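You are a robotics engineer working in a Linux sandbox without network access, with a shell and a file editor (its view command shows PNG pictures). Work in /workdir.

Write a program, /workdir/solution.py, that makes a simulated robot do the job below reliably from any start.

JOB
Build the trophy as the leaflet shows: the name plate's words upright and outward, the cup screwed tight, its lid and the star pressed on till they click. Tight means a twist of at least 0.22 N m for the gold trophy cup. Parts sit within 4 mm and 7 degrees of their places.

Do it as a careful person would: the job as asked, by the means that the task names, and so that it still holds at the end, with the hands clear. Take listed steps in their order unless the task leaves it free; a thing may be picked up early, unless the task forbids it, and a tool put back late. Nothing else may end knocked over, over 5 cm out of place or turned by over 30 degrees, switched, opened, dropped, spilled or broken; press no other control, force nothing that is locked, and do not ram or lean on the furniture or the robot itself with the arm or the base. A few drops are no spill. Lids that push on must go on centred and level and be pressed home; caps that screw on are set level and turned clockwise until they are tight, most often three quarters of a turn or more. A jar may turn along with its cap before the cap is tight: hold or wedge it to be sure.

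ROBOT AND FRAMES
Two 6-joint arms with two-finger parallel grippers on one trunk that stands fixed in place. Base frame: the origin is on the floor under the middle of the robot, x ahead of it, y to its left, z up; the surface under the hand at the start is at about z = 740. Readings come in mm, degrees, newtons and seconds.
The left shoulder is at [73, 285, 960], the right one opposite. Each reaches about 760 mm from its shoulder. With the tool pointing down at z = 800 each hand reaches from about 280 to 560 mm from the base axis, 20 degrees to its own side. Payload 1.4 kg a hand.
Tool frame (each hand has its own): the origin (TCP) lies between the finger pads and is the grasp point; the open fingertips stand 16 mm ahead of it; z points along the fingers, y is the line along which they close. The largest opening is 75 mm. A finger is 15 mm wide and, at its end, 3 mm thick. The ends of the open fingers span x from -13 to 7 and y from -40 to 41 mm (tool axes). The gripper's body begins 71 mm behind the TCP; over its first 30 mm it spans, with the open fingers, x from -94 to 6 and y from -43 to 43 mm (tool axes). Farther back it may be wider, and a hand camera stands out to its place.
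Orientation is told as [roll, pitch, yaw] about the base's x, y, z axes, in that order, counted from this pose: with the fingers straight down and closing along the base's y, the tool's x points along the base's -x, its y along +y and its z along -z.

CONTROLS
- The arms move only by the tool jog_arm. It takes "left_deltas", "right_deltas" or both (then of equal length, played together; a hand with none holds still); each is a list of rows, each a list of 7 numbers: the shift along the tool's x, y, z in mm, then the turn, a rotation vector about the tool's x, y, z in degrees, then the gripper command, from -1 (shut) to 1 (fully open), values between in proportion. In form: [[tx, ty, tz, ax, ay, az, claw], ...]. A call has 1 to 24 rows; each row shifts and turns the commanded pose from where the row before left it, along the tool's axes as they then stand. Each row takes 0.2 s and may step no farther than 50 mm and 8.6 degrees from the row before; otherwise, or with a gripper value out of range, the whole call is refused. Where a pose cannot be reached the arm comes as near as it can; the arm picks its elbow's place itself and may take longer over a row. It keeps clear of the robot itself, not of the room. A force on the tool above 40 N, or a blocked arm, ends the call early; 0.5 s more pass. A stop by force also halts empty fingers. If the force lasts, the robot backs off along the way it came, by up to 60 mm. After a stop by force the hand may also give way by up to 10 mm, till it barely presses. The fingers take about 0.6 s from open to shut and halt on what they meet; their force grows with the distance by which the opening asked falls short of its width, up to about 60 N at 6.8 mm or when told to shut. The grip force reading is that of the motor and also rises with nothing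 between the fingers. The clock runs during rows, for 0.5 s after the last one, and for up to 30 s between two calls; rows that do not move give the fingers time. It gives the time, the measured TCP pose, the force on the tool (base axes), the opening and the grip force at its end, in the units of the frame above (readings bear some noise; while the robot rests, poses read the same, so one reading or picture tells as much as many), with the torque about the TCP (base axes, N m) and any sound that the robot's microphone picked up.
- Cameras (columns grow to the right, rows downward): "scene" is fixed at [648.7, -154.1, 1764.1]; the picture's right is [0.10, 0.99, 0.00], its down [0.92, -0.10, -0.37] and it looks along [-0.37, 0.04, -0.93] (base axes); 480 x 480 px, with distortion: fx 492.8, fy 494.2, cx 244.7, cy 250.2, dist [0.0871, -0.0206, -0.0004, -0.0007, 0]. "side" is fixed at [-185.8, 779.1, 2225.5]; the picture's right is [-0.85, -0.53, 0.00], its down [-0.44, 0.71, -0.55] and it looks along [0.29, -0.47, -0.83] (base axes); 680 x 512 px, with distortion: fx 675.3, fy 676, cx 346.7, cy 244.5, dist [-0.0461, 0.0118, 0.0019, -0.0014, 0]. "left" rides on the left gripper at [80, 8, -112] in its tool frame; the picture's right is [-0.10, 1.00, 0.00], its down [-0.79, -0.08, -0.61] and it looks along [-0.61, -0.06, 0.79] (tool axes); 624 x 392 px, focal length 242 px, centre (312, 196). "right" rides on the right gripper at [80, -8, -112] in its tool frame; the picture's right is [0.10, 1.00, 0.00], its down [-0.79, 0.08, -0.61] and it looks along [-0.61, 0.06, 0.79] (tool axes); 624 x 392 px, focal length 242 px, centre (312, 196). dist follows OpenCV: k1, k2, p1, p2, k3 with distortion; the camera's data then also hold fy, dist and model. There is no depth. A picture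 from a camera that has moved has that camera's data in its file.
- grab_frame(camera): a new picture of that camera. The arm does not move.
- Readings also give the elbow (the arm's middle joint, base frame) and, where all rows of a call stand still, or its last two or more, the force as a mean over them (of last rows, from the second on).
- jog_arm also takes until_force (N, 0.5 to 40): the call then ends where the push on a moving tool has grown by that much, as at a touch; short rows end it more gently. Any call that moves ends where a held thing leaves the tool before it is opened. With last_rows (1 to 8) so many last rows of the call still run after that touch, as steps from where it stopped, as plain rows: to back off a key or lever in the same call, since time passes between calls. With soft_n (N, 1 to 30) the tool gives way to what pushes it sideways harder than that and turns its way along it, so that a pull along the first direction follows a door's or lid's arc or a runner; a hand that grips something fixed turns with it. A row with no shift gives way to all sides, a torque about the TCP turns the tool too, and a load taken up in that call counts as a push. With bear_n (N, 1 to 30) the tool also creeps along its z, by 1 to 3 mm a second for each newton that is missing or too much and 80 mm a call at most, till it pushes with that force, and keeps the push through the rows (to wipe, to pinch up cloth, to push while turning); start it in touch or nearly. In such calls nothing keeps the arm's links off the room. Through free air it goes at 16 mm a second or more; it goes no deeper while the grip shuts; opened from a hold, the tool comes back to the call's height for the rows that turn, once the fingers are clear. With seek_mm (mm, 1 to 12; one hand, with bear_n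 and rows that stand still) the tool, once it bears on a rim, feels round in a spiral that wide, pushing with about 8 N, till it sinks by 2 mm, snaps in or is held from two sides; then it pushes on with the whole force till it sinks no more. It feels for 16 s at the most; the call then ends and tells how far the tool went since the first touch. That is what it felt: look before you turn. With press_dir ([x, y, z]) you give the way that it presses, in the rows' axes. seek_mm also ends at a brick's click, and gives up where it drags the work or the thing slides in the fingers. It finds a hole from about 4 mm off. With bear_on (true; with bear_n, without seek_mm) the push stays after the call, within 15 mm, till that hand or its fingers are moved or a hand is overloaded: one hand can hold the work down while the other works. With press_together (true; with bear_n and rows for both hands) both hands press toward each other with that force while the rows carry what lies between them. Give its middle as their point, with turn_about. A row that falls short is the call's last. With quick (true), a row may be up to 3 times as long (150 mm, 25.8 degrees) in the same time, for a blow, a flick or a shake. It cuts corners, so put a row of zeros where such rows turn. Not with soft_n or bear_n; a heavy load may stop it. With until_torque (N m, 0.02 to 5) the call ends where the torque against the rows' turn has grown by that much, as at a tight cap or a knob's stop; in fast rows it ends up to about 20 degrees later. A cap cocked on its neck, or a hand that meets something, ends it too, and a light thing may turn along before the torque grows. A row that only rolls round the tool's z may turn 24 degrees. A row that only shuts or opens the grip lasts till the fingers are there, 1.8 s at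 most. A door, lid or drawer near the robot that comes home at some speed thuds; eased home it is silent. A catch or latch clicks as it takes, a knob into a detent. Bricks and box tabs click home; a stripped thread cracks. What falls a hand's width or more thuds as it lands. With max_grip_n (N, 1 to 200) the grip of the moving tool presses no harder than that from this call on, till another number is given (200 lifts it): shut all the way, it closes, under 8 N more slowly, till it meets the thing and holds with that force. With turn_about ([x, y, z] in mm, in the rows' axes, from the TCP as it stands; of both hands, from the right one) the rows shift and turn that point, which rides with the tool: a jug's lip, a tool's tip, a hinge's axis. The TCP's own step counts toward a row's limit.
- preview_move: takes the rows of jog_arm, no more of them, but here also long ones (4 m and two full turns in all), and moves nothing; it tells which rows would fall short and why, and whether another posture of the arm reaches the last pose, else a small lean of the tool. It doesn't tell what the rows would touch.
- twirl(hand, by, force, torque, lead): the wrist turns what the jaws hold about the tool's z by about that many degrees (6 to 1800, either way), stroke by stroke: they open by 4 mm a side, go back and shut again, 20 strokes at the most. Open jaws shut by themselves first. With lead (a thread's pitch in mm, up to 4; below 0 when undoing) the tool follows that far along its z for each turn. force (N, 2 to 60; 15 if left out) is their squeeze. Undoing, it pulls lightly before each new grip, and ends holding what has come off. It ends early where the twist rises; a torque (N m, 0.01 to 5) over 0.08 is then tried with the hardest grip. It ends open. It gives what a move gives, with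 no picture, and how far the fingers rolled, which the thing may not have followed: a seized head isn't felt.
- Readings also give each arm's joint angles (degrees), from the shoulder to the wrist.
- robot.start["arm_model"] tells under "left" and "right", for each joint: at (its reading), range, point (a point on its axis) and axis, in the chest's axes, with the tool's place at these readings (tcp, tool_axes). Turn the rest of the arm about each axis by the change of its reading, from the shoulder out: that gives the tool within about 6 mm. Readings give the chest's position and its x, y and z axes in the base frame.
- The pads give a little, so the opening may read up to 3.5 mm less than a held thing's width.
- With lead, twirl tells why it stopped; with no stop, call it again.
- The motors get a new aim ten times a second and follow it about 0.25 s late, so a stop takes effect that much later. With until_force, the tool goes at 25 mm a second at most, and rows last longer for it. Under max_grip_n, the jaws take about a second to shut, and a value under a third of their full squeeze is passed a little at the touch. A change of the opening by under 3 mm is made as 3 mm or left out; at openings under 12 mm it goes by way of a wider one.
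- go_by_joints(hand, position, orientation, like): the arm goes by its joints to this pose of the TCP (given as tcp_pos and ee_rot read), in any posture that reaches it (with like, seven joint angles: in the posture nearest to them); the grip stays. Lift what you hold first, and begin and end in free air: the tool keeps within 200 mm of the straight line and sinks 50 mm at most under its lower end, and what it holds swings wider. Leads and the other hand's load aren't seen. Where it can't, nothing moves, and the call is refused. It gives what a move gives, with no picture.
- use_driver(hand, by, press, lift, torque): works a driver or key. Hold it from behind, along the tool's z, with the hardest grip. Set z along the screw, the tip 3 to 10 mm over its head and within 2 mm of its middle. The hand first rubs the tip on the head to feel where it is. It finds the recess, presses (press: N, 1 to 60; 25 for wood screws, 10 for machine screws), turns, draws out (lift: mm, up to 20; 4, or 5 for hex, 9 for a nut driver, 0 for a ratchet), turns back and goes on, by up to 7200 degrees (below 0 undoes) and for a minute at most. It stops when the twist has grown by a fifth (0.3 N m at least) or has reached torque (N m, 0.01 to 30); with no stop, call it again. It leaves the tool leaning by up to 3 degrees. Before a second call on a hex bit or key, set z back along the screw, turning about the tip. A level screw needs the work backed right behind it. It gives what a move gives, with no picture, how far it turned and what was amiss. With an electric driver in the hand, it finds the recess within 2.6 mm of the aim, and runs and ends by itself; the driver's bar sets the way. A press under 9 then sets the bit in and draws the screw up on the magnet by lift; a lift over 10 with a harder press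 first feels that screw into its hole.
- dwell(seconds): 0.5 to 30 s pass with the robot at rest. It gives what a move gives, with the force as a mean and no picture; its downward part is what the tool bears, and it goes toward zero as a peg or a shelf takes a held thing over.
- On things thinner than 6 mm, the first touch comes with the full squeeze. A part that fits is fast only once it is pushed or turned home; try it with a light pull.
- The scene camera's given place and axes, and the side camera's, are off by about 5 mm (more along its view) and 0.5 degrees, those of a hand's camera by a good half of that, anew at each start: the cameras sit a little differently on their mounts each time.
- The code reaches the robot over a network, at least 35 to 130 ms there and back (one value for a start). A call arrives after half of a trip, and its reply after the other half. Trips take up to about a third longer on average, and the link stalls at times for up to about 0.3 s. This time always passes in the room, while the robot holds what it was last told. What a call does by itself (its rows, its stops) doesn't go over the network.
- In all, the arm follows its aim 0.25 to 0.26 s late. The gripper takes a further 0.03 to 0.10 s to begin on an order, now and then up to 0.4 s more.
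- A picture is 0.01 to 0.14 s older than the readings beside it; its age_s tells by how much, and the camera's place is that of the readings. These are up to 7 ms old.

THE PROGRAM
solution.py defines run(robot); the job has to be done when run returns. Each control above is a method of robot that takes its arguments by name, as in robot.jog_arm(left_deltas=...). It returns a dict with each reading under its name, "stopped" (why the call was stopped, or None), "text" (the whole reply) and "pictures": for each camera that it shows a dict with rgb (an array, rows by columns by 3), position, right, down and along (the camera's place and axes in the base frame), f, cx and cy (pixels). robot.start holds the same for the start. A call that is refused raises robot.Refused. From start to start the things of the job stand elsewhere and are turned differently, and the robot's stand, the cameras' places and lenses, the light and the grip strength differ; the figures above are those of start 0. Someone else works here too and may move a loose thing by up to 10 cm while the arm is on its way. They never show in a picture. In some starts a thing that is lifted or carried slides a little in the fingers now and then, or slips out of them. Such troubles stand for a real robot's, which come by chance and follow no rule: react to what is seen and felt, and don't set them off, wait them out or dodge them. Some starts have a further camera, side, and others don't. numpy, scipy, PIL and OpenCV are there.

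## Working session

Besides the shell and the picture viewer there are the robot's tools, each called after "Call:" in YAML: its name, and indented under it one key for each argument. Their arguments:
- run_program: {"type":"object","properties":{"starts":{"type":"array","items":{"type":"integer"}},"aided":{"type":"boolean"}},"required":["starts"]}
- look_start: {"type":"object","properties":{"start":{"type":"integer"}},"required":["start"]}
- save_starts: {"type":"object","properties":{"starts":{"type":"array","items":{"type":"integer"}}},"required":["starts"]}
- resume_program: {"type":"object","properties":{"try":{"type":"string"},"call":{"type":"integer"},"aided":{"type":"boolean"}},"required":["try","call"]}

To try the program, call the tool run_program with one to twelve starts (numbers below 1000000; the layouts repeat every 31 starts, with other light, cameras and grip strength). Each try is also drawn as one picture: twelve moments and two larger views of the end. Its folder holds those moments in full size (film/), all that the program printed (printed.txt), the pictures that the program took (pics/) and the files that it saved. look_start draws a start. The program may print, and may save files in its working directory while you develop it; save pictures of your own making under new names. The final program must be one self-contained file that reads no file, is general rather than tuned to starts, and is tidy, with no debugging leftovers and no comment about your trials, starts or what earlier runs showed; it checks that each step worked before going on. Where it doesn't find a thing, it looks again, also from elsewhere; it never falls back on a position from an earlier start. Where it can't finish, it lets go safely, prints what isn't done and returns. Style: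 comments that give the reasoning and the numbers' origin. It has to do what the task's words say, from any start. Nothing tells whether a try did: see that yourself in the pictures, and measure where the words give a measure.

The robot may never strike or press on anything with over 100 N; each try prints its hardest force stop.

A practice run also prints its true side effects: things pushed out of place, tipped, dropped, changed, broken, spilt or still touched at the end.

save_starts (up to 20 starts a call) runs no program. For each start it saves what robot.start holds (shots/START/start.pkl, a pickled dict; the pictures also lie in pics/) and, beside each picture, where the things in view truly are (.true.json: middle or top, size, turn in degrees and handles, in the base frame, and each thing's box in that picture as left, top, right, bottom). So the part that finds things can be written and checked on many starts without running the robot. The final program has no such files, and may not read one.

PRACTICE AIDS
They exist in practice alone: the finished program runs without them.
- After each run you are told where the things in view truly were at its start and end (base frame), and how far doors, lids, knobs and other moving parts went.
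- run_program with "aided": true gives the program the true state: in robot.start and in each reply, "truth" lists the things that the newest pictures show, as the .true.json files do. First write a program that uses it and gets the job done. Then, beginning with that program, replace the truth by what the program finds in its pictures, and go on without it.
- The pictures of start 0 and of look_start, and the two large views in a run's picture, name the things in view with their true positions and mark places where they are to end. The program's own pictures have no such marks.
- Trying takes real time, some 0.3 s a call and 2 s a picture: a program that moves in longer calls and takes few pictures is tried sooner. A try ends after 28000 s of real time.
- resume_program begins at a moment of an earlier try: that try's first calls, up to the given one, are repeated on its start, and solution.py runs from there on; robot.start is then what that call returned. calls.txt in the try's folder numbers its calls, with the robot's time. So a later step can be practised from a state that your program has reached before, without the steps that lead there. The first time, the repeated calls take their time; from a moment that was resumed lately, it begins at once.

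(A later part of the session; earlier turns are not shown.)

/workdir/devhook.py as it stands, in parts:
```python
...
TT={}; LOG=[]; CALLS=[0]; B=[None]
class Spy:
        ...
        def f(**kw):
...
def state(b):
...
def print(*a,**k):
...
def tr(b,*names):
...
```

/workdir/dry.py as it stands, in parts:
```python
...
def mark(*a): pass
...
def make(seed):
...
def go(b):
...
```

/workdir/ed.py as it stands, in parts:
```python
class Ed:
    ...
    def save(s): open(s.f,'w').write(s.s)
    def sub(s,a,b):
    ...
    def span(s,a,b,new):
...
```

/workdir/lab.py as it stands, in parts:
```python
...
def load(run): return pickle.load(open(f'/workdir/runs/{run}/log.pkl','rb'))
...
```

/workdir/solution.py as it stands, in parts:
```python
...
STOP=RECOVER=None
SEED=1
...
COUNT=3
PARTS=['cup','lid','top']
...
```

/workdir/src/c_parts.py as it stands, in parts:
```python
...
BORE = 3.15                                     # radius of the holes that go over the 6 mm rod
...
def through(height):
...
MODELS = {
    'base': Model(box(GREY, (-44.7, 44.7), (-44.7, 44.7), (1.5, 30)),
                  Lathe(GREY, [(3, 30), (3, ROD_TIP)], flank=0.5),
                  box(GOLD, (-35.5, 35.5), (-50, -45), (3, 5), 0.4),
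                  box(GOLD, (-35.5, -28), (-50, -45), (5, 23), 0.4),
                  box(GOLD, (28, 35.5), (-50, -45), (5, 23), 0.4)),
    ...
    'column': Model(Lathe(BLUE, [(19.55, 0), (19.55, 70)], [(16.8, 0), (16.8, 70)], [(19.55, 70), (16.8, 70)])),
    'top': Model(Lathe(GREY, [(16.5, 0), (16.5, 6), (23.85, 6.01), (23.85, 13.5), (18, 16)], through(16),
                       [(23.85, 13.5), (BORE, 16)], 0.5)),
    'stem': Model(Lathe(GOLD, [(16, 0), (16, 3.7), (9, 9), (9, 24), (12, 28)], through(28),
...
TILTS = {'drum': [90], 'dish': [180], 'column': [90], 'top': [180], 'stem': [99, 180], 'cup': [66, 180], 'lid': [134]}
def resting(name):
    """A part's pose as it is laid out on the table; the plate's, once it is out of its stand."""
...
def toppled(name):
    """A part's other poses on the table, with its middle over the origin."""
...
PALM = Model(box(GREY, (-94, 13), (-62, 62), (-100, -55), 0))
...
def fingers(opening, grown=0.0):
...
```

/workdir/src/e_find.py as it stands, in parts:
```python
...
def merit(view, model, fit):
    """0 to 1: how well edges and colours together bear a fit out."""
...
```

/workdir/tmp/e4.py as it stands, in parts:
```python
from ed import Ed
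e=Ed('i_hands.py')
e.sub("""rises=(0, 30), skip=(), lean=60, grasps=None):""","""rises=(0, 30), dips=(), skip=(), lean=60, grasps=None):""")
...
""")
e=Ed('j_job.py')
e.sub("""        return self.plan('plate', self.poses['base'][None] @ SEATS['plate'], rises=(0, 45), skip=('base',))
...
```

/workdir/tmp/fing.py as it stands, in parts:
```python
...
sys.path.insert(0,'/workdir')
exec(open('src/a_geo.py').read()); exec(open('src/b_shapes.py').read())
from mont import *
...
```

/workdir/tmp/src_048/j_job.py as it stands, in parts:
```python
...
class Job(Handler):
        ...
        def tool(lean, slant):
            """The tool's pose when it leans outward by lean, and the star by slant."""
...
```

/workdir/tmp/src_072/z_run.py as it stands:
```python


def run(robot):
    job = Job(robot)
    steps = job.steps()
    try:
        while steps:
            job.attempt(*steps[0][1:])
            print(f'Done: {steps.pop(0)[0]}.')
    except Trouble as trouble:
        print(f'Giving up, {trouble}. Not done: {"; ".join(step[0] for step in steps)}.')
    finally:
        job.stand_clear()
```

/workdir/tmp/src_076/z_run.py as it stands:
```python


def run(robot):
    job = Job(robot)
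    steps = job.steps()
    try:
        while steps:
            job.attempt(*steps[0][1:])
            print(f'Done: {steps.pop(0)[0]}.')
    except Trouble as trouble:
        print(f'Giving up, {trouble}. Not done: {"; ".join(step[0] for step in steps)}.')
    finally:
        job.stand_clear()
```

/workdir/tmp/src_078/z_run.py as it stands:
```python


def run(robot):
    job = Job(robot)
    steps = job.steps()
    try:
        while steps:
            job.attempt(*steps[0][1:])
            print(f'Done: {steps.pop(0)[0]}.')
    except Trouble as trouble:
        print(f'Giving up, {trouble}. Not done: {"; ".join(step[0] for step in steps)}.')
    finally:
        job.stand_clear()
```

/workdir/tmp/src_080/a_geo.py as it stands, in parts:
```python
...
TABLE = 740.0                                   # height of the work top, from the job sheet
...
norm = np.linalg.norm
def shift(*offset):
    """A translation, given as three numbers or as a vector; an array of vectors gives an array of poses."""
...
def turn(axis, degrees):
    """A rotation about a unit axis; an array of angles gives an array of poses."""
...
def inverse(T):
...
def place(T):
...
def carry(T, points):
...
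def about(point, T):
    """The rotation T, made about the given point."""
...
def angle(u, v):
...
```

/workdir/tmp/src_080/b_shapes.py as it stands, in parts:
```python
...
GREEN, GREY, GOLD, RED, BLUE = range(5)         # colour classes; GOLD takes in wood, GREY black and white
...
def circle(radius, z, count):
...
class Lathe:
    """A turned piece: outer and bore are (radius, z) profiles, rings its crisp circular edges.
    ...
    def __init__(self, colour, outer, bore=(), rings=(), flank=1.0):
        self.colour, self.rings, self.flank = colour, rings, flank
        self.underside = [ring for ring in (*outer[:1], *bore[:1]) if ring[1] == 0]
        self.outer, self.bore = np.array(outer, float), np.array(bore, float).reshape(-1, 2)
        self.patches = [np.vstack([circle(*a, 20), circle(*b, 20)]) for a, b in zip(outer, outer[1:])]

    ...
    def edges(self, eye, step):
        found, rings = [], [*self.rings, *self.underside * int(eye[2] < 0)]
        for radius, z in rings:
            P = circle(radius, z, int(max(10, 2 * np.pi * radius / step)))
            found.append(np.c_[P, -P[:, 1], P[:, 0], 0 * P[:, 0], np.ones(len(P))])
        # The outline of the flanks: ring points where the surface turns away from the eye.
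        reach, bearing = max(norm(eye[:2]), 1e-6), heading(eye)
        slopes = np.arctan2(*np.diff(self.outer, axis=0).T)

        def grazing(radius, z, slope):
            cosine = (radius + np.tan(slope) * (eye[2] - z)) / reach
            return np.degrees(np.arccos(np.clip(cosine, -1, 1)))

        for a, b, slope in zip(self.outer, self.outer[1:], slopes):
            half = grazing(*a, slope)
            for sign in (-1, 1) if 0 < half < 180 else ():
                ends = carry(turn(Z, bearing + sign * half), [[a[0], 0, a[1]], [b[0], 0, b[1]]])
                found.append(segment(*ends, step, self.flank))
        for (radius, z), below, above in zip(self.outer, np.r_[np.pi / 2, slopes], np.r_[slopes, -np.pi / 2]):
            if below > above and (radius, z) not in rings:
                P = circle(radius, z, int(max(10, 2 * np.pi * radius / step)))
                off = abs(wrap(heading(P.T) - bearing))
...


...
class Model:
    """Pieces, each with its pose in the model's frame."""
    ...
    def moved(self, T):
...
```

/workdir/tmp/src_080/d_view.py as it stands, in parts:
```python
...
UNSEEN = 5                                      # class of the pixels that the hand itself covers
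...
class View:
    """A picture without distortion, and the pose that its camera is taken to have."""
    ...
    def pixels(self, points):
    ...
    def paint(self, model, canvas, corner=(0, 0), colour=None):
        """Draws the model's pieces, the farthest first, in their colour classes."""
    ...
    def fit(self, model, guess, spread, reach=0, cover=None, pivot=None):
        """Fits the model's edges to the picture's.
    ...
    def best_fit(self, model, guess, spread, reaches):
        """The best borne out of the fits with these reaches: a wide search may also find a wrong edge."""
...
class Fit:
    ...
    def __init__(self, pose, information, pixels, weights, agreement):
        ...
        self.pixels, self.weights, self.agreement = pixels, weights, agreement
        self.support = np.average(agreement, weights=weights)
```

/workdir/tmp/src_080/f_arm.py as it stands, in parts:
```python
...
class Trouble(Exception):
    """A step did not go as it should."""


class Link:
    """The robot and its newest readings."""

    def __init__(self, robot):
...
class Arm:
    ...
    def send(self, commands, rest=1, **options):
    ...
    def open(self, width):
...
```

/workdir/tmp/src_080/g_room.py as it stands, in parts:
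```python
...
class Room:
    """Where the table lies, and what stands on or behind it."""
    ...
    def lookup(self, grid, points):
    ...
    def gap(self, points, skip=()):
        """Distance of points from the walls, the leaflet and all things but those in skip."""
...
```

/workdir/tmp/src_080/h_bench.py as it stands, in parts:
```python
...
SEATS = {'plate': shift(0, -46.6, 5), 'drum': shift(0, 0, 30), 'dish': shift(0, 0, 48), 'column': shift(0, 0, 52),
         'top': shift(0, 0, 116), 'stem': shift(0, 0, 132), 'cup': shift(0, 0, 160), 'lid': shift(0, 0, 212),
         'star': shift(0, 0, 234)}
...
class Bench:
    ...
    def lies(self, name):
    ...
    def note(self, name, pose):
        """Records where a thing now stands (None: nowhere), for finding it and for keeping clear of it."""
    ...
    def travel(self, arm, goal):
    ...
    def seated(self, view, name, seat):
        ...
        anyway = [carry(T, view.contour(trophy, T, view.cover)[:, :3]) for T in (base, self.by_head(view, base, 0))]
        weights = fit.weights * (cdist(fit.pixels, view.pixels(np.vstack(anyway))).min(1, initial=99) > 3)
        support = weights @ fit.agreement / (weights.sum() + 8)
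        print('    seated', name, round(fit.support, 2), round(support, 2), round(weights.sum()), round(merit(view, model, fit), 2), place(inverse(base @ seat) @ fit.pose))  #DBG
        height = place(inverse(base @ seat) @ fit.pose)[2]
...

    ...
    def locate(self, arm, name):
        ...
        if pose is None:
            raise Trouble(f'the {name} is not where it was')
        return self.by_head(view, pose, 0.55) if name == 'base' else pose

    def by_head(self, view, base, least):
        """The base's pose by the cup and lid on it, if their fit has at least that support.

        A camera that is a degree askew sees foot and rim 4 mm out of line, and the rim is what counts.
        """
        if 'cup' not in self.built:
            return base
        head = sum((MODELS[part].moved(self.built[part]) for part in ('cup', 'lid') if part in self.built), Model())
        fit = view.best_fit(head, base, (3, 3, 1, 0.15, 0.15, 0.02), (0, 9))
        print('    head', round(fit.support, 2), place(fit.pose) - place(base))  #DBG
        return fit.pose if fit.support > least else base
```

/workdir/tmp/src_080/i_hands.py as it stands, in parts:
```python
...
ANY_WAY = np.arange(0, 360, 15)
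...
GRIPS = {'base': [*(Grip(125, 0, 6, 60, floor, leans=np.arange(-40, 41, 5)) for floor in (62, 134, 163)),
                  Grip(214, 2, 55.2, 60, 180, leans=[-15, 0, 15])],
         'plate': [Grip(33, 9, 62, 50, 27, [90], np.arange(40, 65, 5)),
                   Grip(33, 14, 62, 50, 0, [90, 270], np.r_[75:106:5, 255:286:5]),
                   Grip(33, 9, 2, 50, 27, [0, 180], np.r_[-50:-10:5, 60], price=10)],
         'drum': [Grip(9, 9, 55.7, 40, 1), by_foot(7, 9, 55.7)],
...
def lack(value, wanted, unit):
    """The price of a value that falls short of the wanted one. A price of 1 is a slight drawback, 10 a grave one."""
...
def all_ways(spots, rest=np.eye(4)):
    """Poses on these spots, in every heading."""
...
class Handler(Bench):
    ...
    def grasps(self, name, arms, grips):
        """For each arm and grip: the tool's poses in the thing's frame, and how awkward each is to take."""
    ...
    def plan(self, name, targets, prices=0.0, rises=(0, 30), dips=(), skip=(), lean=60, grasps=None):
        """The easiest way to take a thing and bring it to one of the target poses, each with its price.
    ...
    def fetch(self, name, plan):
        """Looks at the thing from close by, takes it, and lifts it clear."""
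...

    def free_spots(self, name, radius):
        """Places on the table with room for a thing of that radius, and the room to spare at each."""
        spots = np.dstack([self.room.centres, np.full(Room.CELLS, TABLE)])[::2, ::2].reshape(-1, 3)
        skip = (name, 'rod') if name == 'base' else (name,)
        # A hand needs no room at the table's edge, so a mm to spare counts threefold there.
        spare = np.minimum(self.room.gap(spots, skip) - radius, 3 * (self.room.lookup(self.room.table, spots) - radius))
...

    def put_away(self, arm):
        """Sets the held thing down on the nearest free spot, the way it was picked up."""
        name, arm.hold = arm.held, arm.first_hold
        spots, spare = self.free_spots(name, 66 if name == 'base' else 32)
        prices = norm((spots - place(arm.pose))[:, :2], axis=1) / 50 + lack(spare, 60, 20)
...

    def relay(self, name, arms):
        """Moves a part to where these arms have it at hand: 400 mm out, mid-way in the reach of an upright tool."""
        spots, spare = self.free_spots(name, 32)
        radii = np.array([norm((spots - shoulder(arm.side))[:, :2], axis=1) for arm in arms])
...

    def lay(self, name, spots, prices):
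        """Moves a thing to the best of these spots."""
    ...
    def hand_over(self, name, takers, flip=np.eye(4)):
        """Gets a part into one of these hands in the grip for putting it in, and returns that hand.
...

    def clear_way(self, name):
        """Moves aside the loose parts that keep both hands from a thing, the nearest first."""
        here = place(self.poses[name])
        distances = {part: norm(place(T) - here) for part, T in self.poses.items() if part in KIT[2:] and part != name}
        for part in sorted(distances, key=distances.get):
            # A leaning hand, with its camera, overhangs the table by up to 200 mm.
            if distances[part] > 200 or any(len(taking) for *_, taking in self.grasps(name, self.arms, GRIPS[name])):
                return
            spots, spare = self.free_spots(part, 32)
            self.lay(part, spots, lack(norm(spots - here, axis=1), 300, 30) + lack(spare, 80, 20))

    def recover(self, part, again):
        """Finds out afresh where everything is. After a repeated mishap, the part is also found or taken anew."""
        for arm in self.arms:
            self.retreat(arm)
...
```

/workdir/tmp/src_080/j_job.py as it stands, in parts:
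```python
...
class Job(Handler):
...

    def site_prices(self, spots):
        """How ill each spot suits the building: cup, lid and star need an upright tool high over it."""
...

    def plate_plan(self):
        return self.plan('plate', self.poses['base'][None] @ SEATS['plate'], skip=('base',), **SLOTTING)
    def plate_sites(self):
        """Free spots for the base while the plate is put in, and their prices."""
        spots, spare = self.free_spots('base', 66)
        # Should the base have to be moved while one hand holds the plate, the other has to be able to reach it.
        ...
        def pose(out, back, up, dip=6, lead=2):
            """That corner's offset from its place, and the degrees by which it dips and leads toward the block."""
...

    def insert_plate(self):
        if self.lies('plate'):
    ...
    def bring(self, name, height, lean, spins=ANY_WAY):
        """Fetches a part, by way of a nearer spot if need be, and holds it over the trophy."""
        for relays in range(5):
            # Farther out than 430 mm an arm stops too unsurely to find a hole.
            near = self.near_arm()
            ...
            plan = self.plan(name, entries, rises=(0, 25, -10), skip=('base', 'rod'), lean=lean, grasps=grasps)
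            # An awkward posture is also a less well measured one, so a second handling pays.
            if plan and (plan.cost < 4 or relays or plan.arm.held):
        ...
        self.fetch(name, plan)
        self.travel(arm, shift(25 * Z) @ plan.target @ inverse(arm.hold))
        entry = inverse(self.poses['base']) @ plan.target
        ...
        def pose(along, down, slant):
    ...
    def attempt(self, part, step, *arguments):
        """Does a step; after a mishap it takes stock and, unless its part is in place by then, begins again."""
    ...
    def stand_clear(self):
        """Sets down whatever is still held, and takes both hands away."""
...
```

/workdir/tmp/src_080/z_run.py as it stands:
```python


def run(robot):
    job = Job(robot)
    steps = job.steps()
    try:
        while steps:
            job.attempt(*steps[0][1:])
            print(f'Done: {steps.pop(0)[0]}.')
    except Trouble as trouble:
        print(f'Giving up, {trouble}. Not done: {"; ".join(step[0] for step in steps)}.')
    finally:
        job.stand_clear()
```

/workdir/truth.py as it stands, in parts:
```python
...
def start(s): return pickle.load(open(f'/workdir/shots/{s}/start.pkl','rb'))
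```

View /workdir/tmp/o.png

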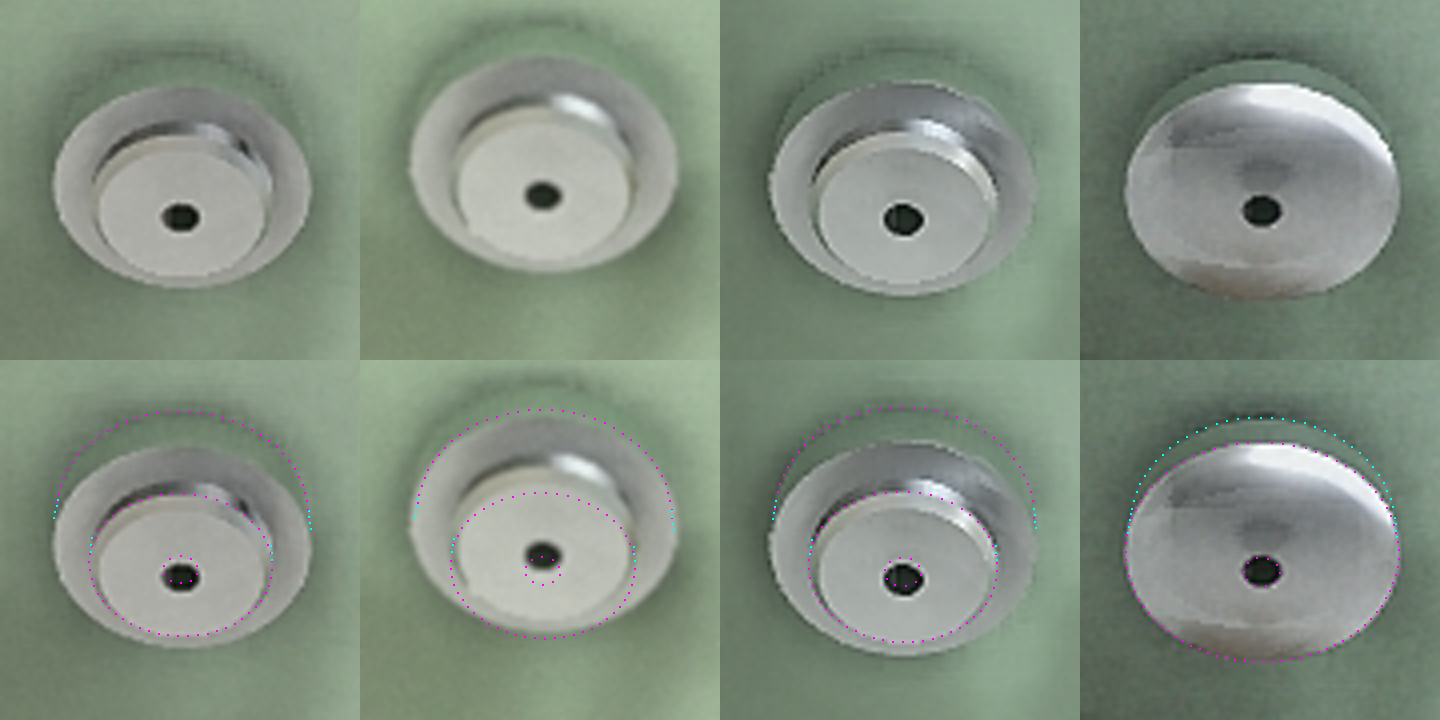

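```bash
cd /workdir; python - <<'EOF'
from ed import Ed
Ed('b_shapes.py').sub("""        self.underside = [ring for ring in (*outer[:1], *bore[:1]) if ring[1] == 0]
""","""        ledges = [b for a, b in zip(outer, outer[1:]) if b[1] - a[1] < 0.1 and b[0] > a[0] and b not in rings]
        self.underside = ledges + [ring for ring in (*outer[:1], *bore[:1]) if ring[1] == 0]
""")
EOF
cat > tmp/flipfit.py <<'EOF'
import sys; sys.path.insert(0,'/workdir')
from lab import *
C=[c for c in pickle.load(open('tmp/flipA.pkl','rb')) if c['name']=='top' and (c['tilt'] or 0)>160]
V=[]
for c in C:
    v=View(c['pic'],c['hue']); v.pose=c['pose']; v.cover=(fingers(c['opening'],1)+PALM).moved(v.pose@inverse(c['mount'])); V.append(v)
for r0 in (14.4,14.8,15.2,15.6):
  for h in (5.5,6,6.5):
    m=MODELS['top']=Model(Lathe(GREY, [(r0, 0),(16.5,1.7), (16.5, h), (23.85, h+.01), (23.85, 13.5), (18, 16)], through(16),[(23.85, 13.5), (BORE, 16)], 0.5))
    fs=[v.best_fit(m,shift(*c['P'][:2,3],TABLE)@toppled('top')[-1],(10,10,1.5,.15,.15,.02),(12,30)) for v,c in zip(V,C)]
    print(r0,h,np.array([f.support for f in fs]),np.array([f.pose[2,3]-756 for f in fs]))
EOF
python tmp/flipfit.py
```

```text
14.4 5.5 [0.65 0.6  0.66] [-1.21 -1.17 -0.29]
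14.4 6 [0.68 0.62 0.67] [-0.75 -0.75  0.48]
14.4 6.5 [0.67 0.61 0.67] [-0.44 -0.37  0.9 ]
14.8 5.5 [0.72 0.66 0.73] [-1.24 -1.22 -0.43]
14.8 6 [0.75 0.68 0.74] [-1.   -0.9  -0.06]
14.8 6.5 [0.73 0.67 0.73] [-0.76 -0.56  0.48]
15.2 5.5 [0.71 0.66 0.72] [-1.72 -1.64 -1.11]
15.2 6 [0.73 0.67 0.73] [-1.56 -1.37 -0.91]
15.2 6.5 [0.71 0.65 0.7 ] [-1.29 -1.   -0.52]
15.6 5.5 [0.66 0.59 0.66] [-1.96 -1.78 -1.17]
15.6 6 [0.64 0.59 0.65] [-1.66 -1.42 -1.07]
15.6 6.5 [0.62 0.58 0.64] [-1.17 -1.04 -0.65]
```

```bash
cd /workdir; python - <<'EOF'
from ed import Ed
Ed('c_parts.py').sub("""    'top': Model(Lathe(GREY, [(16.5, 0), (16.5, 6), (23.85, 6.01), (23.85, 13.5), (18, 16)], through(16),
                       [(23.85, 13.5), (BORE, 16)], 0.5)),""","""    'top': Model(Lathe(GREY, [(14.9, 0), (16.5, 1.7), (16.5, 6), (23.85, 6.01), (23.85, 13.5), (18, 16)], through(16),
                       [(23.85, 13.5), (BORE, 16)], 0.5)),""")
EOF
cat > tmp/fliptest.py <<'EOF'
import sys; sys.path.insert(0,'/workdir')
from lab import *
import collections
C=[c for f in sys.argv[1:] for c in pickle.load(open(f,'rb'))]
R=collections.defaultdict(list)
def apart(f,g):
    w=f.weights*(cdist(f.pixels,g.pixels).min(1)>2); return w@f.agreement/(w.sum()+8)
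for c in C:
    if c['tilt'] is None or 20<c['tilt']<160: continue
    v=View(c['pic'],c['hue']); v.pose=c['pose']; v.cover=(fingers(c['opening'],1)+PALM).moved(v.pose@inverse(c['mount'])); v.paint(v.cover,v.labels,colour=UNSEEN)
    n=c['name']; m=MODELS[n]
    f,g=(v.best_fit(m,shift(*c['P'][:2,3],TABLE)@rest,(10,10,1.5,.15,.15,.02),(12,30)) for rest in (np.eye(4),toppled(n)[-1]))
    if max(merit(v,m,f),merit(v,m,g))>.5: R[n,c['tilt']>90].append([f.support,g.support,apart(f,g),apart(g,f)])
for k in sorted(R):
    A=np.array(R[k]); P=lambda x:np.percentile(x,[0,50,100])
    print(k,len(A),'up',P(A[:,0]),'down',P(A[:,1]),'diff',P(A[:,1]-A[:,0]),'apart up',P(A[:,2]),'down',P(A[:,3]),'diff',P(A[:,3]-A[:,2]))
EOF
python tmp/fliptest.py tmp/flipA.pkl; cp src/b_shapes.py tmp/b_keep.py; sed -i 's/found, rings = \[\], \[\*self.rings, \*self.underside \* int(eye\[2\] < 0)\]/found, rings = [], self.underside if eye[2] < 0 else self.rings/; s/ and b not in rings\]/]/' src/b_shapes.py; python tmp/fliptest.py tmp/flipA.pkl
```

```text
('cup', False) 34 up [0.73 0.89 0.94] down [0.17 0.36 0.49] diff [-0.64 -0.52 -0.4 ] apart up [0.72 0.86 0.91] down [0.06 0.19 0.33] diff [-0.78 -0.66 -0.44]
('cup', True) 1 up [0.25 0.25 0.25] down [0.75 0.75 0.75] diff [0.5 0.5 0.5] apart up [0.05 0.05 0.05] down [0.7 0.7 0.7] diff [0.65 0.65 0.65]
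('dish', False) 26 up [0.64 0.79 0.85] down [0.42 0.5  0.7 ] diff [-0.38 -0.26 -0.05] apart up [0.6  0.75 0.82] down [0.   0.17 0.4 ] diff [-0.77 -0.53 -0.38]
('stem', False) 35 up [0.68 0.88 0.94] down [0.28 0.34 0.4 ] diff [-0.61 -0.53 -0.31] apart up [0.6  0.76 0.83] down [0.04 0.18 0.25] diff [-0.7  -0.59 -0.37]
('top', False) 30 up [0.69 0.89 0.94] down [0.29 0.59 0.64] diff [-0.51 -0.31 -0.24] apart up [0.25 0.36 0.52] down [0.   0.05 0.21] diff [-0.47 -0.3  -0.15]
('top', True) 3 up [0.71 0.72 0.74] down [0.69 0.75 0.76] diff [-0.03  0.01  0.03] apart up [0.01 0.05 0.08] down [0.59 0.73 0.77] diff [0.57 0.68 0.69]
('cup', False) 34 up [0.73 0.89 0.94] down [0.29 0.38 0.5 ] diff [-0.58 -0.5  -0.32] apart up [0.69 0.85 0.9 ] down [0.03 0.19 0.35] diff [-0.83 -0.66 -0.39]
('cup', True) 1 up [0.25 0.25 0.25] down [0.75 0.75 0.75] diff [0.49 0.49 0.49] apart up [0.12 0.12 0.12] down [0.59 0.59 0.59] diff [0.47 0.47 0.47]
('dish', False) 26 up [0.64 0.79 0.85] down [0.37 0.61 0.89] diff [-0.37 -0.15  0.05] apart up [0.6  0.73 0.8 ] down [0.   0.07 0.29] diff [-0.77 -0.64 -0.45]
('stem', False) 35 up [0.68 0.88 0.94] down [0.28 0.36 0.44] diff [-0.64 -0.53 -0.3 ] apart up [0.57 0.8  0.86] down [0.05 0.11 0.28] diff [-0.74 -0.68 -0.38]
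('top', False) 30 up [0.69 0.89 0.94] down [0.42 0.54 0.6 ] diff [-0.39 -0.34 -0.22] apart up [0.   0.58 0.65] down [0.   0.05 0.17] diff [-0.62 -0.52  0.03]
('top', True) 3 up [0.71 0.72 0.74] down [0.83 0.88 0.9 ] diff [0.11 0.16 0.16] apart up [0.06 0.13 0.16] down [0.59 0.74 0.77] diff [0.52 0.61 0.61]
```

```bash
cd /workdir; cp tmp/b_keep.py src/b_shapes.py; sed -n 128,165p src/b_shapes.py; sed -n 1,32p src/a_geo.py; for t in 2.5 3; do sed -i -E "s/min\(1\)>[0-9.]+\)/min(1)>$t)/" tmp/fliptest.py; python tmp/fliptest.py tmp/flipA.pkl | sed 's/ up .*apart up/ apart up/'; done
```

```text
        self.pieces = [p if isinstance(p, tuple) else (p, np.eye(4)) for p in pieces]

    def __add__(self, other):
        return Model(*self.pieces, *other.pieces)

    def moved(self, T):
        return Model(*[(piece, T @ P) for piece, P in self.pieces])

    @cached_property
    def points(self):
        return np.vstack([carry(T, np.vstack(piece.patches)) for piece, T in self.pieces])

    @cached_property
    def middle(self):
        return (self.points.min(0) + self.points.max(0)) / 2

    def hides(self, points, eye):
        ways = (eye - points) / norm(eye - points, axis=1, keepdims=True)
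        hidden = np.zeros(len(points), bool)
        for piece, T in self.pieces:
            corners = np.vstack(piece.patches)
            samples = carry(inverse(T), points)[:, None] + (ways @ T[:3, :3])[:, None] * self.SIGHT[:, None]
            near = ((samples > corners.min(0) - 1) & (samples < corners.max(0) + 1)).all(2)
            hidden[np.nonzero(near)[0][piece.inside(samples[near])]] = True
        return hidden

    def edges(self, eye, step):
        """Rows of point, tangent and weight for the edges that the eye sees."""
        found = []
        for piece, T in self.pieces:
            E = piece.edges(carry(inverse(T), eye), step)
            found.append(np.c_[carry(T, E[:, :3]), E[:, 3:6] @ T[:3, :3].T, E[:, 6]])
        E = np.vstack(found)
        E = E[E[:, 6] > 0]
        E[:, 3:6] /= norm(E[:, 3:6], axis=1, keepdims=True)
        return E[~self.hides(E[:, :3], eye)]
"""Builds the trophy with two soft arms and their hand cameras.

The arms read their poses some millimetres and degrees off, while the parts have about 1 mm of play. So:
1. Both arms look at the kit from several postures, which finds the parts and measures the arms' errors.
2. Each part is looked at again from close by before it is taken, and in the fingers afterwards.
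3. The last millimetres are felt out: the plate along the block, the other parts by light taps.
4. A picture checks each part on its seat; the twist tells that the cup is tight, and a click that
   lid and star are home. After any mishap the robot takes stock and begins that step anew.
"""

import copy
import itertools
from collections import namedtuple
from functools import cached_property

import cv2
import numpy as np
from scipy.optimize import linear_sum_assignment
from scipy.spatial.distance import cdist
from scipy.spatial.transform import Rotation

# ---------------------------------------------------------------------------------------------
# Geometry. Poses are 4 x 4 matrices; lengths are in mm, angles in degrees.
# ---------------------------------------------------------------------------------------------

TABLE = 740.0                                   # height of the work top, from the job sheet
X, Y, Z = np.eye(3)
DOWN = np.diag([-1.0, 1.0, -1.0, 1.0])          # the tool's axes at roll = pitch = yaw = 0
norm = np.linalg.norm


def shift(*offset):
('cup', False) 34 apart up [0.72 0.86 0.9 ] down [0.06 0.19 0.34] diff [-0.78 -0.66 -0.44]
('cup', True) 1 apart up [0.05 0.05 0.05] down [0.69 0.69 0.69] diff [0.64 0.64 0.64]
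('dish', False) 26 apart up [0.59 0.75 0.83] down [0.   0.13 0.29] diff [-0.79 -0.62 -0.45]
('stem', False) 35 apart up [0.6  0.74 0.83] down [0.01 0.17 0.26] diff [-0.7  -0.57 -0.4 ]
('top', False) 30 apart up [0.   0.29 0.49] down [0.   0.05 0.17] diff [-0.39 -0.26  0.08]
('top', True) 3 apart up [0.02 0.05 0.05] down [0.58 0.73 0.77] diff [0.56 0.68 0.72]
('cup', False) 34 apart up [0.72 0.86 0.9 ] down [0.06 0.19 0.35] diff [-0.81 -0.66 -0.45]
('cup', True) 1 apart up [0.06 0.06 0.06] down [0.64 0.64 0.64] diff [0.59 0.59 0.59]
('dish', False) 26 apart up [0.57 0.73 0.84] down [0.   0.11 0.23] diff [-0.79 -0.63 -0.41]
('stem', False) 35 apart up [0.62 0.71 0.82] down [0.   0.18 0.26] diff [-0.69 -0.55 -0.39]
('top', False) 30 apart up [0.   0.03 0.43] down [0.   0.04 0.17] diff [-0.31 -0.01  0.09]
('top', True) 3 apart up [0.02 0.05 0.05] down [0.58 0.72 0.76] diff [0.56 0.67 0.72]
```

```bash
cd /workdir; python - <<'EOF'
from ed import Ed
Ed('d_view.py').sub("""        self.support = np.average(agreement, weights=weights)""","""        self.support = np.average(agreement, weights=weights)

    def support_apart(self, pixels, distance):
        \"\"\"The support by those edges alone that keep that far from these pixels. A few edges prove little.\"\"\"
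        weights = self.weights * (cdist(self.pixels, pixels).min(1, initial=99) > distance)
        return weights @ self.agreement / (weights.sum() + 8)""")
h=Ed('h_bench.py')
h.sub("""        weights = fit.weights * (cdist(fit.pixels, view.pixels(np.vstack(anyway))).min(1, initial=99) > 3)
        support = weights @ fit.agreement / (weights.sum() + 8)
        print('    seated', name, round(fit.support, 2), round(support, 2), round(weights.sum()), round(""","""        support = fit.support_apart(view.pixels(np.vstack(anyway)), 3)
        print('    seated', name, round(fit.support, 2), round(support, 2), round(""")
h.sub("""            raise Trouble(f'the {name} is not where it was')
        return self.by_head(view, pose, 0.55) if name == 'base' else pose
""","""            raise Trouble(f'the {name} is not where it was')
        if 180 in TILTS.get(name, ()) and abs(pose[2, 2]) > 0.99:
            self.check_way_up(view, name)
        return self.by_head(view, pose, 0.55) if name == 'base' else pose

    def check_way_up(self, view, name):
        \"\"\"From afar, a part that has fallen looks much alike either way up. Close by, the edges that differ tell.\"\"\"
        model = MODELS[name]
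        poses = self.poses[name], self.poses[name] @ about(model.middle, turn(Y, 180))
        noted, other = (view.best_fit(model, T, (10, 10, 1.5, 0.15, 0.15, 0.02), (12, 30)) for T in poses)
        print('    way up', name, round(noted.support_apart(other.pixels, 2), 2), round(other.support_apart(noted.pixels, 2), 2))  #DBG
        if other.support > 0.55 and other.support_apart(noted.pixels, 2) > noted.support_apart(other.pixels, 2) + 0.1:
            self.note(name, poses[1])
            raise Surprise(f'the {name} lies the other way up')
""")
Ed('f_arm.py').sub('''    """A step did not go as it should."""
''','''    """A step did not go as it should."""


class Surprise(Trouble):
    """A part lies otherwise than was planned for. It has been noted anew, so a new plan is all that it takes."""
''')
Ed('a_geo.py').sub("from collections import namedtuple\n","from collections import namedtuple\nfrom contextlib import suppress\n")
j=Ed('j_job.py')
j.sub("""        for relays in range(5):
            # Farther""","""        for relays in range(6):
            # Farther""")
j.span("""            # An awkward posture is also a less well measured one""","""        self.travel(arm, shift(25 * Z) @ plan.target""","""            with suppress(Surprise):
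                # An awkward posture is also a less well measured one, so a second handling pays.
                if plan and (plan.cost < 4 or relays or plan.arm.held):
                    print('  bring', name, plan.arm.name, round(plan.cost, 1), round(angle(plan.tool[:3, 2], -Z)), round(self.radius(plan.arm)))  #DBG
                    self.fetch(name, plan)
                    break
                if self.lies(name):
                    self.hand_over(name, [near] if name == 'star' else self.arms)
                else:
                    self.relay(name, [near])
        else:
            raise Trouble(f'the {name} cannot be brought to the trophy')
        arm = plan.arm
""")
s=j.s; a=s.index("    def site_prices(self, spots):"); b=s.index("    def plate_plan(self):"); block=s[a:b]
j.span("    def site_prices(self, spots):","    def plate_plan(self):","")
i=Ed('i_hands.py')
i.sub("    def put_away(self, arm):", block+"    def put_away(self, arm):")
i.span("    def clear_way(self, name):","    def recover(self, part, again):",'''    def clear_way(self, name):
        """Moves aside the things that keep both hands from a part, the nearest first."""
        here = place(self.poses[name])
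        distances = {thing: norm(place(T) - here) for thing, T in self.poses.items()
                     if thing not in (name, 'stand', 'plate')}
        for thing in sorted(distances, key=distances.get):
            # A leaning hand, with its camera, overhangs the table by up to 200 mm.
            if distances[thing] > 200 or any(len(taking) for *_, taking in self.grasps(name, self.arms, GRIPS[name])):
                return
            spots, spare = self.free_spots(thing)
            prices = lack(norm(spots - here, axis=1), 300, 30) + lack(spare, 80, 20)
            self.lay(thing, spots, prices + (thing == 'base') * self.site_prices(spots))

''')
i.sub('''    def free_spots(self, name, radius):
        """Places on the table with room for a thing of that radius, and the room to spare at each."""
        spots = np.dstack([self.room.centres, np.full(Room.CELLS, TABLE)])[::2, ::2].reshape(-1, 3)
        skip = (name, 'rod') if name == 'base' else (name,)
''','''    def free_spots(self, name):
        """Places on the table with room for a thing, and the room to spare at each."""
        spots = np.dstack([self.room.centres, np.full(Room.CELLS, TABLE)])[::2, ::2].reshape(-1, 3)
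        radius, skip = (66, (name, 'rod')) if name == 'base' else (32, (name,))
''')
i.sub("self.free_spots(name, 66 if name == 'base' else 32)","self.free_spots(name)")
i.sub("self.free_spots(name, 32)","self.free_spots(name)")
j=Ed('j_job.py'); j.s=j.s.replace("self.free_spots('base', 66)","self.free_spots('base')"); j.save()
EOF
grep -n "free_spots" src/*.py dry.py | cut -c1-120; cat dry.py
```

```text
src/i_hands.py:262:    def free_spots(self, name):
src/i_hands.py:285:        spots, spare = self.free_spots(name)
src/i_hands.py:291:        spots, spare = self.free_spots(name)
src/i_hands.py:431:            spots, spare = self.free_spots(thing)
src/j_job.py:27:        spots, spare = self.free_spots('base')
src/j_job.py:74:            spots, spare = self.free_spots('base')
# planning-only run of the job on synthetic layouts: python dry.py FROM TO [v]
from lab import *
import sys,traceback,io,contextlib
K=pickle.load(open('/workdir/tmp/kitstates.pkl','rb')); START=start(0)
TT={}
def tr(*a): pass
def mark(*a): pass
import lab; lab.__dict__.update(tr=tr,mark=mark,TT=TT,traceback=traceback,sys=sys)
Arm.motors=property(lambda s:getattr(s,'_q',np.zeros(6))); Arm.opening=property(lambda s:getattr(s,'_o',75.)); Arm.force=np.zeros(3)
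def _follow(a,path,free=True,rest=1):
    b=a.job; P=np.vstack([a.q,path]); a._q=np.array(path[-1])
    c,r=b.room.body(a,P,a.opening); own=(b.room.own_gap(a,P,c)-r)[:,:-8].min()
    # bulky parts only (fingers are meant to touch)
    g=(np.minimum(np.where((r==26)&(not free or 'withdraw'==traceback.extract_stack()[-3].name),b.room.gap(c,('rod',)),b.room.gap(c)),c[...,2]-TABLE)-r)[:,r>0].min()
    who=traceback.extract_stack()[-3].name+'<'+traceback.extract_stack()[-4].name
    if own<b.own[0]: b.own=(round(float(own)),b.now,who)
    if g<b.gap[0]: b.gap=(round(float(g)),b.now,who)
Arm.follow=_follow; Arm.send=lambda *a,**k:None
def _resync(a): a.push=np.zeros(3)
Arm.resync=_resync
_open=Arm.open
def _o(a,w): _open(a,w); a._o=float(min(w,75))
Arm.open=_o
def _shut(a,n): a.claw=-1; a._o=a.width=a.job.want; return a.width
Arm.shut=_shut
Arm.read=lambda a,k:np.array([0,0,.5*(a.job.turned>1600)])
class Dry(Job):
    own=gap=(99,); now=''; want=54.5
    def observe(s,arm): return None
    def locate(s,arm,name):
        if name=='plate' and s.fell: s.fell=False; s.note('plate',shift(*s.poses['plate'][:2,3],TABLE)@turn(Z,s.rng.uniform(0,360))@resting('plate')); raise Trouble('fell flat')
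        return s.poses[name]
    fell=False
    def set_down(s,arm,target):
        s.fell=arm.held=='plate' and target[2,2]>.9; Job.set_down(s,arm,target)
    def close_on(s,arm,name,grip,pose,goal): s.want=grip.width-.8; Job.close_on(s,arm,name,grip,pose,goal); s.want=54.5
    def read_plate(s,arm): return 1 if not s.words else s.words.pop(0)
    words=[]
    def sight_held_out(s,t,g): return g
    def seated(s,*a): return True
    def read_heading(s,arm): s.park(arm.other); s.views.append(len(list(s.circle_round(arm,place(s.poses['base'])))))
    def find_hole(s,arm,entry): s.present(arm,entry); return entry
    def slot_plate(s,arm,seat,side):
        corner=np.array([31.,1,0]); pose=lambda o,bk,up,dip=6,lead=2:seat@shift(o,bk,up)@about(corner,turn(Z,lead)@turn(Y,dip)@turn(X,1.5))
        s.lead(arm,pose(-2.5,-4,22),pose(-2.5,2.5,22),pose(5,1.5,14.5),pose(0,1,8,2,-1.5),seat); return True
    def press_home(s,arm,name): s.clicked.add(name)
    def take_stock(s): pass
    def screw_cup(s):
        Job.screw_cup(s); s.note('base',shift(*s.rng.normal(0,6,2),0)@s.poses['base']@turn(Z,-s.rng.uniform(10,90)))
    def face_arm(s):
        def take(arm,base,tool): s.q0=arm; s.t0=None; c=Job.take_cup(s,arm,base,tool); s.t0=arm.pose; return c
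        def let(arm,top):
            if getattr(s,'t0',None) is not None: s.note('base',s.poses['base']@turn(Z,rotvec(arm.pose@inverse(s.t0))[2])); s.t0=None
            Job.let_go(s,arm,top)
        s.take_cup,s.let_go=take,let
        try: Job.face_arm(s)
        finally: del s.take_cup,s.let_go
    def plan(s,name,*a,**k): return Job.plan(s,name,*a,**k)
def make(seed):
    rng=np.random.default_rng(seed); st=K[seed%31]; b=Dry(FakeRobot(START)); b.rng=rng; b.views=[]
    b.room.walls,b.room.boards,b.room.table=st['maps']
    for a,d in zip(b.arms,st['arms']):
        a.job=b; a.rig.errors=d['errors']; a.rig.mount=d['mount']; a._q=a.rig.joints(facing(a.side, polar(a.side, 22*a.side, 270, 1070), 25))
    if seed<31:
        for n,p in st['poses'].items(): b.note(n,p)
        return b
    P=np.array([carry(T,MODELS[n].middle) for n,T in st['poses'].items() if n!='plate']); hull=cv2.convexHull(P[:,:2].astype(np.float32))
    def free(p,r): return b.room.lookup(b.room.table,p).min()>r and b.room.gap(p).min()>r
    for k in range(9999):
        T=shift(*rng.normal(0,40,2),0)@st['poses']['stand']@turn(Z,rng.normal(0,15))
        if free(carry(T,[[x,0,0] for x in (-55,0,55)]),30) and T[0,3]<700: break
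    b.enter({'rack':T})
    for k in range(9999):
        T=shift(*rng.normal(0,55,2),0)@st['poses']['base']@turn(Z,rng.uniform(0,360))
        if free(place(T),80) and 225<T[0,3]<630: break
    b.note('base',T)
    for n in rng.permutation(list(KIT[2:])):
        for k in range(99999):
            p=np.r_[rng.uniform(210,710),rng.uniform(-500,440),TABLE]
            if cv2.pointPolygonTest(hull,(float(p[0]),float(p[1])),True)>-25-k/200 and free(p,47): break
        b.note(str(n),shift(p)@turn(Z,rng.uniform(0,360))@resting(str(n)))
    return b
def go(b):
    try:
        for what,*step in b.steps()[1:]:
            b.now=what.split()[0]; b.attempt(*step)
        b.now='end'; b.stand_clear(); return 'ok'
    except Trouble as t: return f'FAIL at {what}'
    except Exception: return 'CRASH '+'>'.join(f.name for f in traceback.extract_tb(sys.exc_info()[2])[2:])+repr(sys.exc_info()[1])
if __name__=='__main__':
    for seed in range(int(sys.argv[1]),int(sys.argv[2])):
        b=make(seed); t=time.time(); out=io.StringIO()
        with contextlib.redirect_stdout(out): res=go(b)
        L=out.getvalue().split('\n')
        if len(sys.argv)>3: print('\n'.join(l for l in L if not l.startswith('    ')))
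        mis=[l[8:70] for l in L if l.startswith('Mishap')]
        br=max([(float(l.split()[3]),l.split()[1]) for l in L if l.startswith('  bring')],default=0)
        print(seed,res,f'{time.time()-t:.0f}s moves',sum(l.startswith('  move') for l in L),'worst',br,'own',b.own,'gap',b.gap,'views',min(b.views,default=9),sorted(set(mis)),flush=True)
```

```bash
cd /workdir; cat > dry2.py <<'EOF'
# planning-only: one part is let fall beside the trophy (or anywhere, with 'any'): python dry2.py FROM TO [any] [v]
from dry import *
def land(b,name,anywhere):
    rng=b.rng; rests=[resting(name)]+toppled(name); rest=rests[rng.integers(len(rests))]; m=MODELS[name]
    for k in range(9999):
        if anywhere: p=np.r_[rng.uniform(170,720),rng.uniform(-600,600),TABLE]
        else: p=place(b.poses['base'])+carry(turn(Z,rng.uniform(0,360)),rng.uniform(55,125)*X)
        T=shift(p)@turn(Z,rng.uniform(0,360))@rest; P=carry(T,m.points)
        q=carry(inverse(b.poses['base']),P)
        if b.room.lookup(b.room.table,p)>5 and p[0]>185 and b.room.gap(P,(name,'base','rod')).min()>0 and (abs(q[:,:2]).max(1)>47).all(): return T
def main(seed):
    b=make(seed); name=list(SEATS)[seed%9]; state={}
    def travel(arm,goal):
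        if arm.held==name and not state and arm.other.held!=name and traceback.extract_stack()[-2].name in('bring','insert_plate'):
            T=land(b,name,'any' in sys.argv); state['T']=T; state['b']=place(b.poses['base']); arm.open(75); b.note(name,T); raise Trouble('fell')
        Job.travel(b,arm,goal)
    b.travel=travel
    def recover(part,again):
        T=b.poses.get(part)
        def stock():
            if T is not None and part not in b.poses and not any(a.held==part for a in b.arms): b.note(part,T)
        b.take_stock=stock; Job.recover(b,part,again)
    b.recover=recover
    steps=b.steps(); k=[s[1] for s in steps].index(name); b.steps=lambda:steps[:k+1]
    t=time.time(); out=io.StringIO()
    with contextlib.redirect_stdout(out): res=go(b)
    L=out.getvalue().split('\n')
    if 'v' in sys.argv: print('\n'.join(l for l in L if not l.startswith('    ')))
    mis=[l[8:70] for l in L if l.startswith('Mishap') and 'fell' not in l]; T=state.get('T',np.eye(4))
    i=next((i for i,l in enumerate(L) if l.startswith('Mishap: fell.')),0)
    print(seed,res,name,round(angle(T[:3,2],Z)),carry(T,MODELS[name].middle)[:2].round(),'base',state.get('b',X)[:2].round(),f'{time.time()-t:.0f}s',[l.split()[1] for l in L[i:] if l.startswith('  move')],'own',b.own[0],'gap',b.gap[0],sorted(set(mis)),flush=True)
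if __name__=='__main__':
    for seed in range(int(sys.argv[1]),int(sys.argv[2])): main(seed)
EOF
export OMP_NUM_THREADS=1 OPENBLAS_NUM_THREADS=1; (timeout 560 python dry2.py 0 63 > tmp/d2a.txt 2>&1 & timeout 560 python dry2.py 63 126 > tmp/d2b.txt 2>&1; wait); cat tmp/d2a.txt tmp/d2b.txt | awk '{c[$2]++} END{for(k in c) print k,c[k]}'; cat tmp/d2a.txt tmp/d2b.txt | grep -v "\[\]$" | cut -c1-230; echo; grep -c "'base'" tmp/d2a.txt tmp/d2b.txt
```

```text
ok 125
FAIL 1
45 FAIL at name plate put in plate 90 [199. 132.] base [260. 200.] 22s ['base', 'top', 'drum', 'stem', 'base', 'base', 'base', 'base', 'base', 'base', 'base', 'base', 'base', 'base', 'base', 'base', 'base'] own 4 gap 3 ['there is 
88 ok lid 134 [ 413. -185.] base [ 338. -124.] 9s ['lid'] own 32 gap 13 ['there is no way to bring the plate to its holder.']

tmp/d2a.txt:11
tmp/d2b.txt:11
```

```bash
cd /workdir; export OMP_NUM_THREADS=1 OPENBLAS_NUM_THREADS=1; (timeout 570 python dry2.py 200 270 any > tmp/d2a.txt 2>&1 & timeout 570 python dry2.py 270 340 any > tmp/d2b.txt 2>&1; wait); cat tmp/d2a.txt tmp/d2b.txt | awk '{c[$2]++} END{for(k in c) print k,c[k]}'; cat tmp/d2a.txt tmp/d2b.txt | grep -v " ok " | sed -E "s/FAIL at [a-z ]* (put|pressed) (on|in)//" | cut -c1-200
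```

```text
ok 137
FAIL 3
225  plate 90 [683. 501.] base [ 300. -140.] 16s [] own 82 gap 26 ['there is no way to move the plate.']
252  plate 90 [ 650. -554.] base [ 280. -160.] 16s [] own 69 gap 26 ['there is no way to move the plate.']
338  stem 180 [ 691. -572.] base [280. -80.] 16s [] own 16 gap 13 ['there is no way to move the stem.']
```

```bash
cd /workdir; cat > x20.py <<'EOF'
def experiment(b):
    rng=np.random.default_rng(int(abs(b.link.robot.start['left_tcp_pos'][0])*10)+SEED)
    due=[str(n) for n in rng.choice(PARTS,COUNT,replace=False)]; print('  due',due)
    def travel(arm,goal):
        name=arm.held
        if name in due and arm.other.held!=name and traceback.extract_stack()[-2].name in ('bring','insert_plate'):
            due.remove(name); m=MODELS[name]; tilt=rng.uniform(55,75); up=rng.uniform(25,45)
            if name in('dish','top'):
                try: arm=b.hand_over(name,[arm.other],about(m.middle,turn(X,180))); tilt,up=0,12; arm.unsure=False
                except Trouble as t: print('  flip failed',t); raise
            spots,spare=b.free_spots(name); here=place(b.poses['base'])
            if rng.random()<.5:
                spots=here+circle(rng.uniform(80,100),0,24); spots=spots[(b.room.gap(spots,('base','rod'))>40)&(spots[:,0]>250)]; prices=rng.uniform(0,6,len(spots))
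            else:
                spots=spots[spots[:,0]>320]; prices=norm(spots-[430,here[1]*.5,740],axis=1)/20+rng.uniform(0,4,len(spots))
            R=turn(Y,tilt); R=shift(-carry(R,m.middle)*[1,1,0]+(up-carry(R,m.points)[:,2].min())*Z)@R
            plan=None
            for higher in (0,25,50,90):
                plan=len(spots) and b.plan(name,all_ways(spots,shift(higher*Z)@R),np.repeat(prices,len(ANY_WAY)),lean=100)
                if plan: break
            if plan: Job.travel(b,arm,plan.target@inverse(arm.hold))
            print('  DROP',name,'at',place(arm.pose),'base',here,bool(plan))
            arm.claw=min((arm.opening+16)/37.5-1,1); arm.send([],5)
            raise Trouble('dropped on purpose')
        Job.travel(b,arm,goal)
    b.travel=travel
    recover=b.recover
    def rec(part,again):
        if any(n in TT and (TT[n]['centre'][2]<700 or TT[n]['centre'][0]>850) for n in SEATS): raise KeyError('gone')
        recover(part,again)
        for n in SEATS:
            if n in b.poses and n in TT and (n==part or TT[n]['tilt']>20 and n!='star'): print('  noted',n,carry(b.poses[n],MODELS[n].middle),round(angle(b.poses[n][:3,2],Z)),'truly',TT[n]['centre'],TT[n]['tilt'])
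    b.recover=rec
    try:
        for what,*step in b.steps():
            b.attempt(*step); mark(what)
            if what==STOP: break
        print('ALL DONE')
    finally:
        b.stand_clear(); tr(b,'base','plate','cup','lid','star')
EOF
python build.py x20.py SEED=1 COUNT=4 "PARTS=['dish','top','stem','cup']" "STOP='cup put on'"
```

```text
(no output)
```

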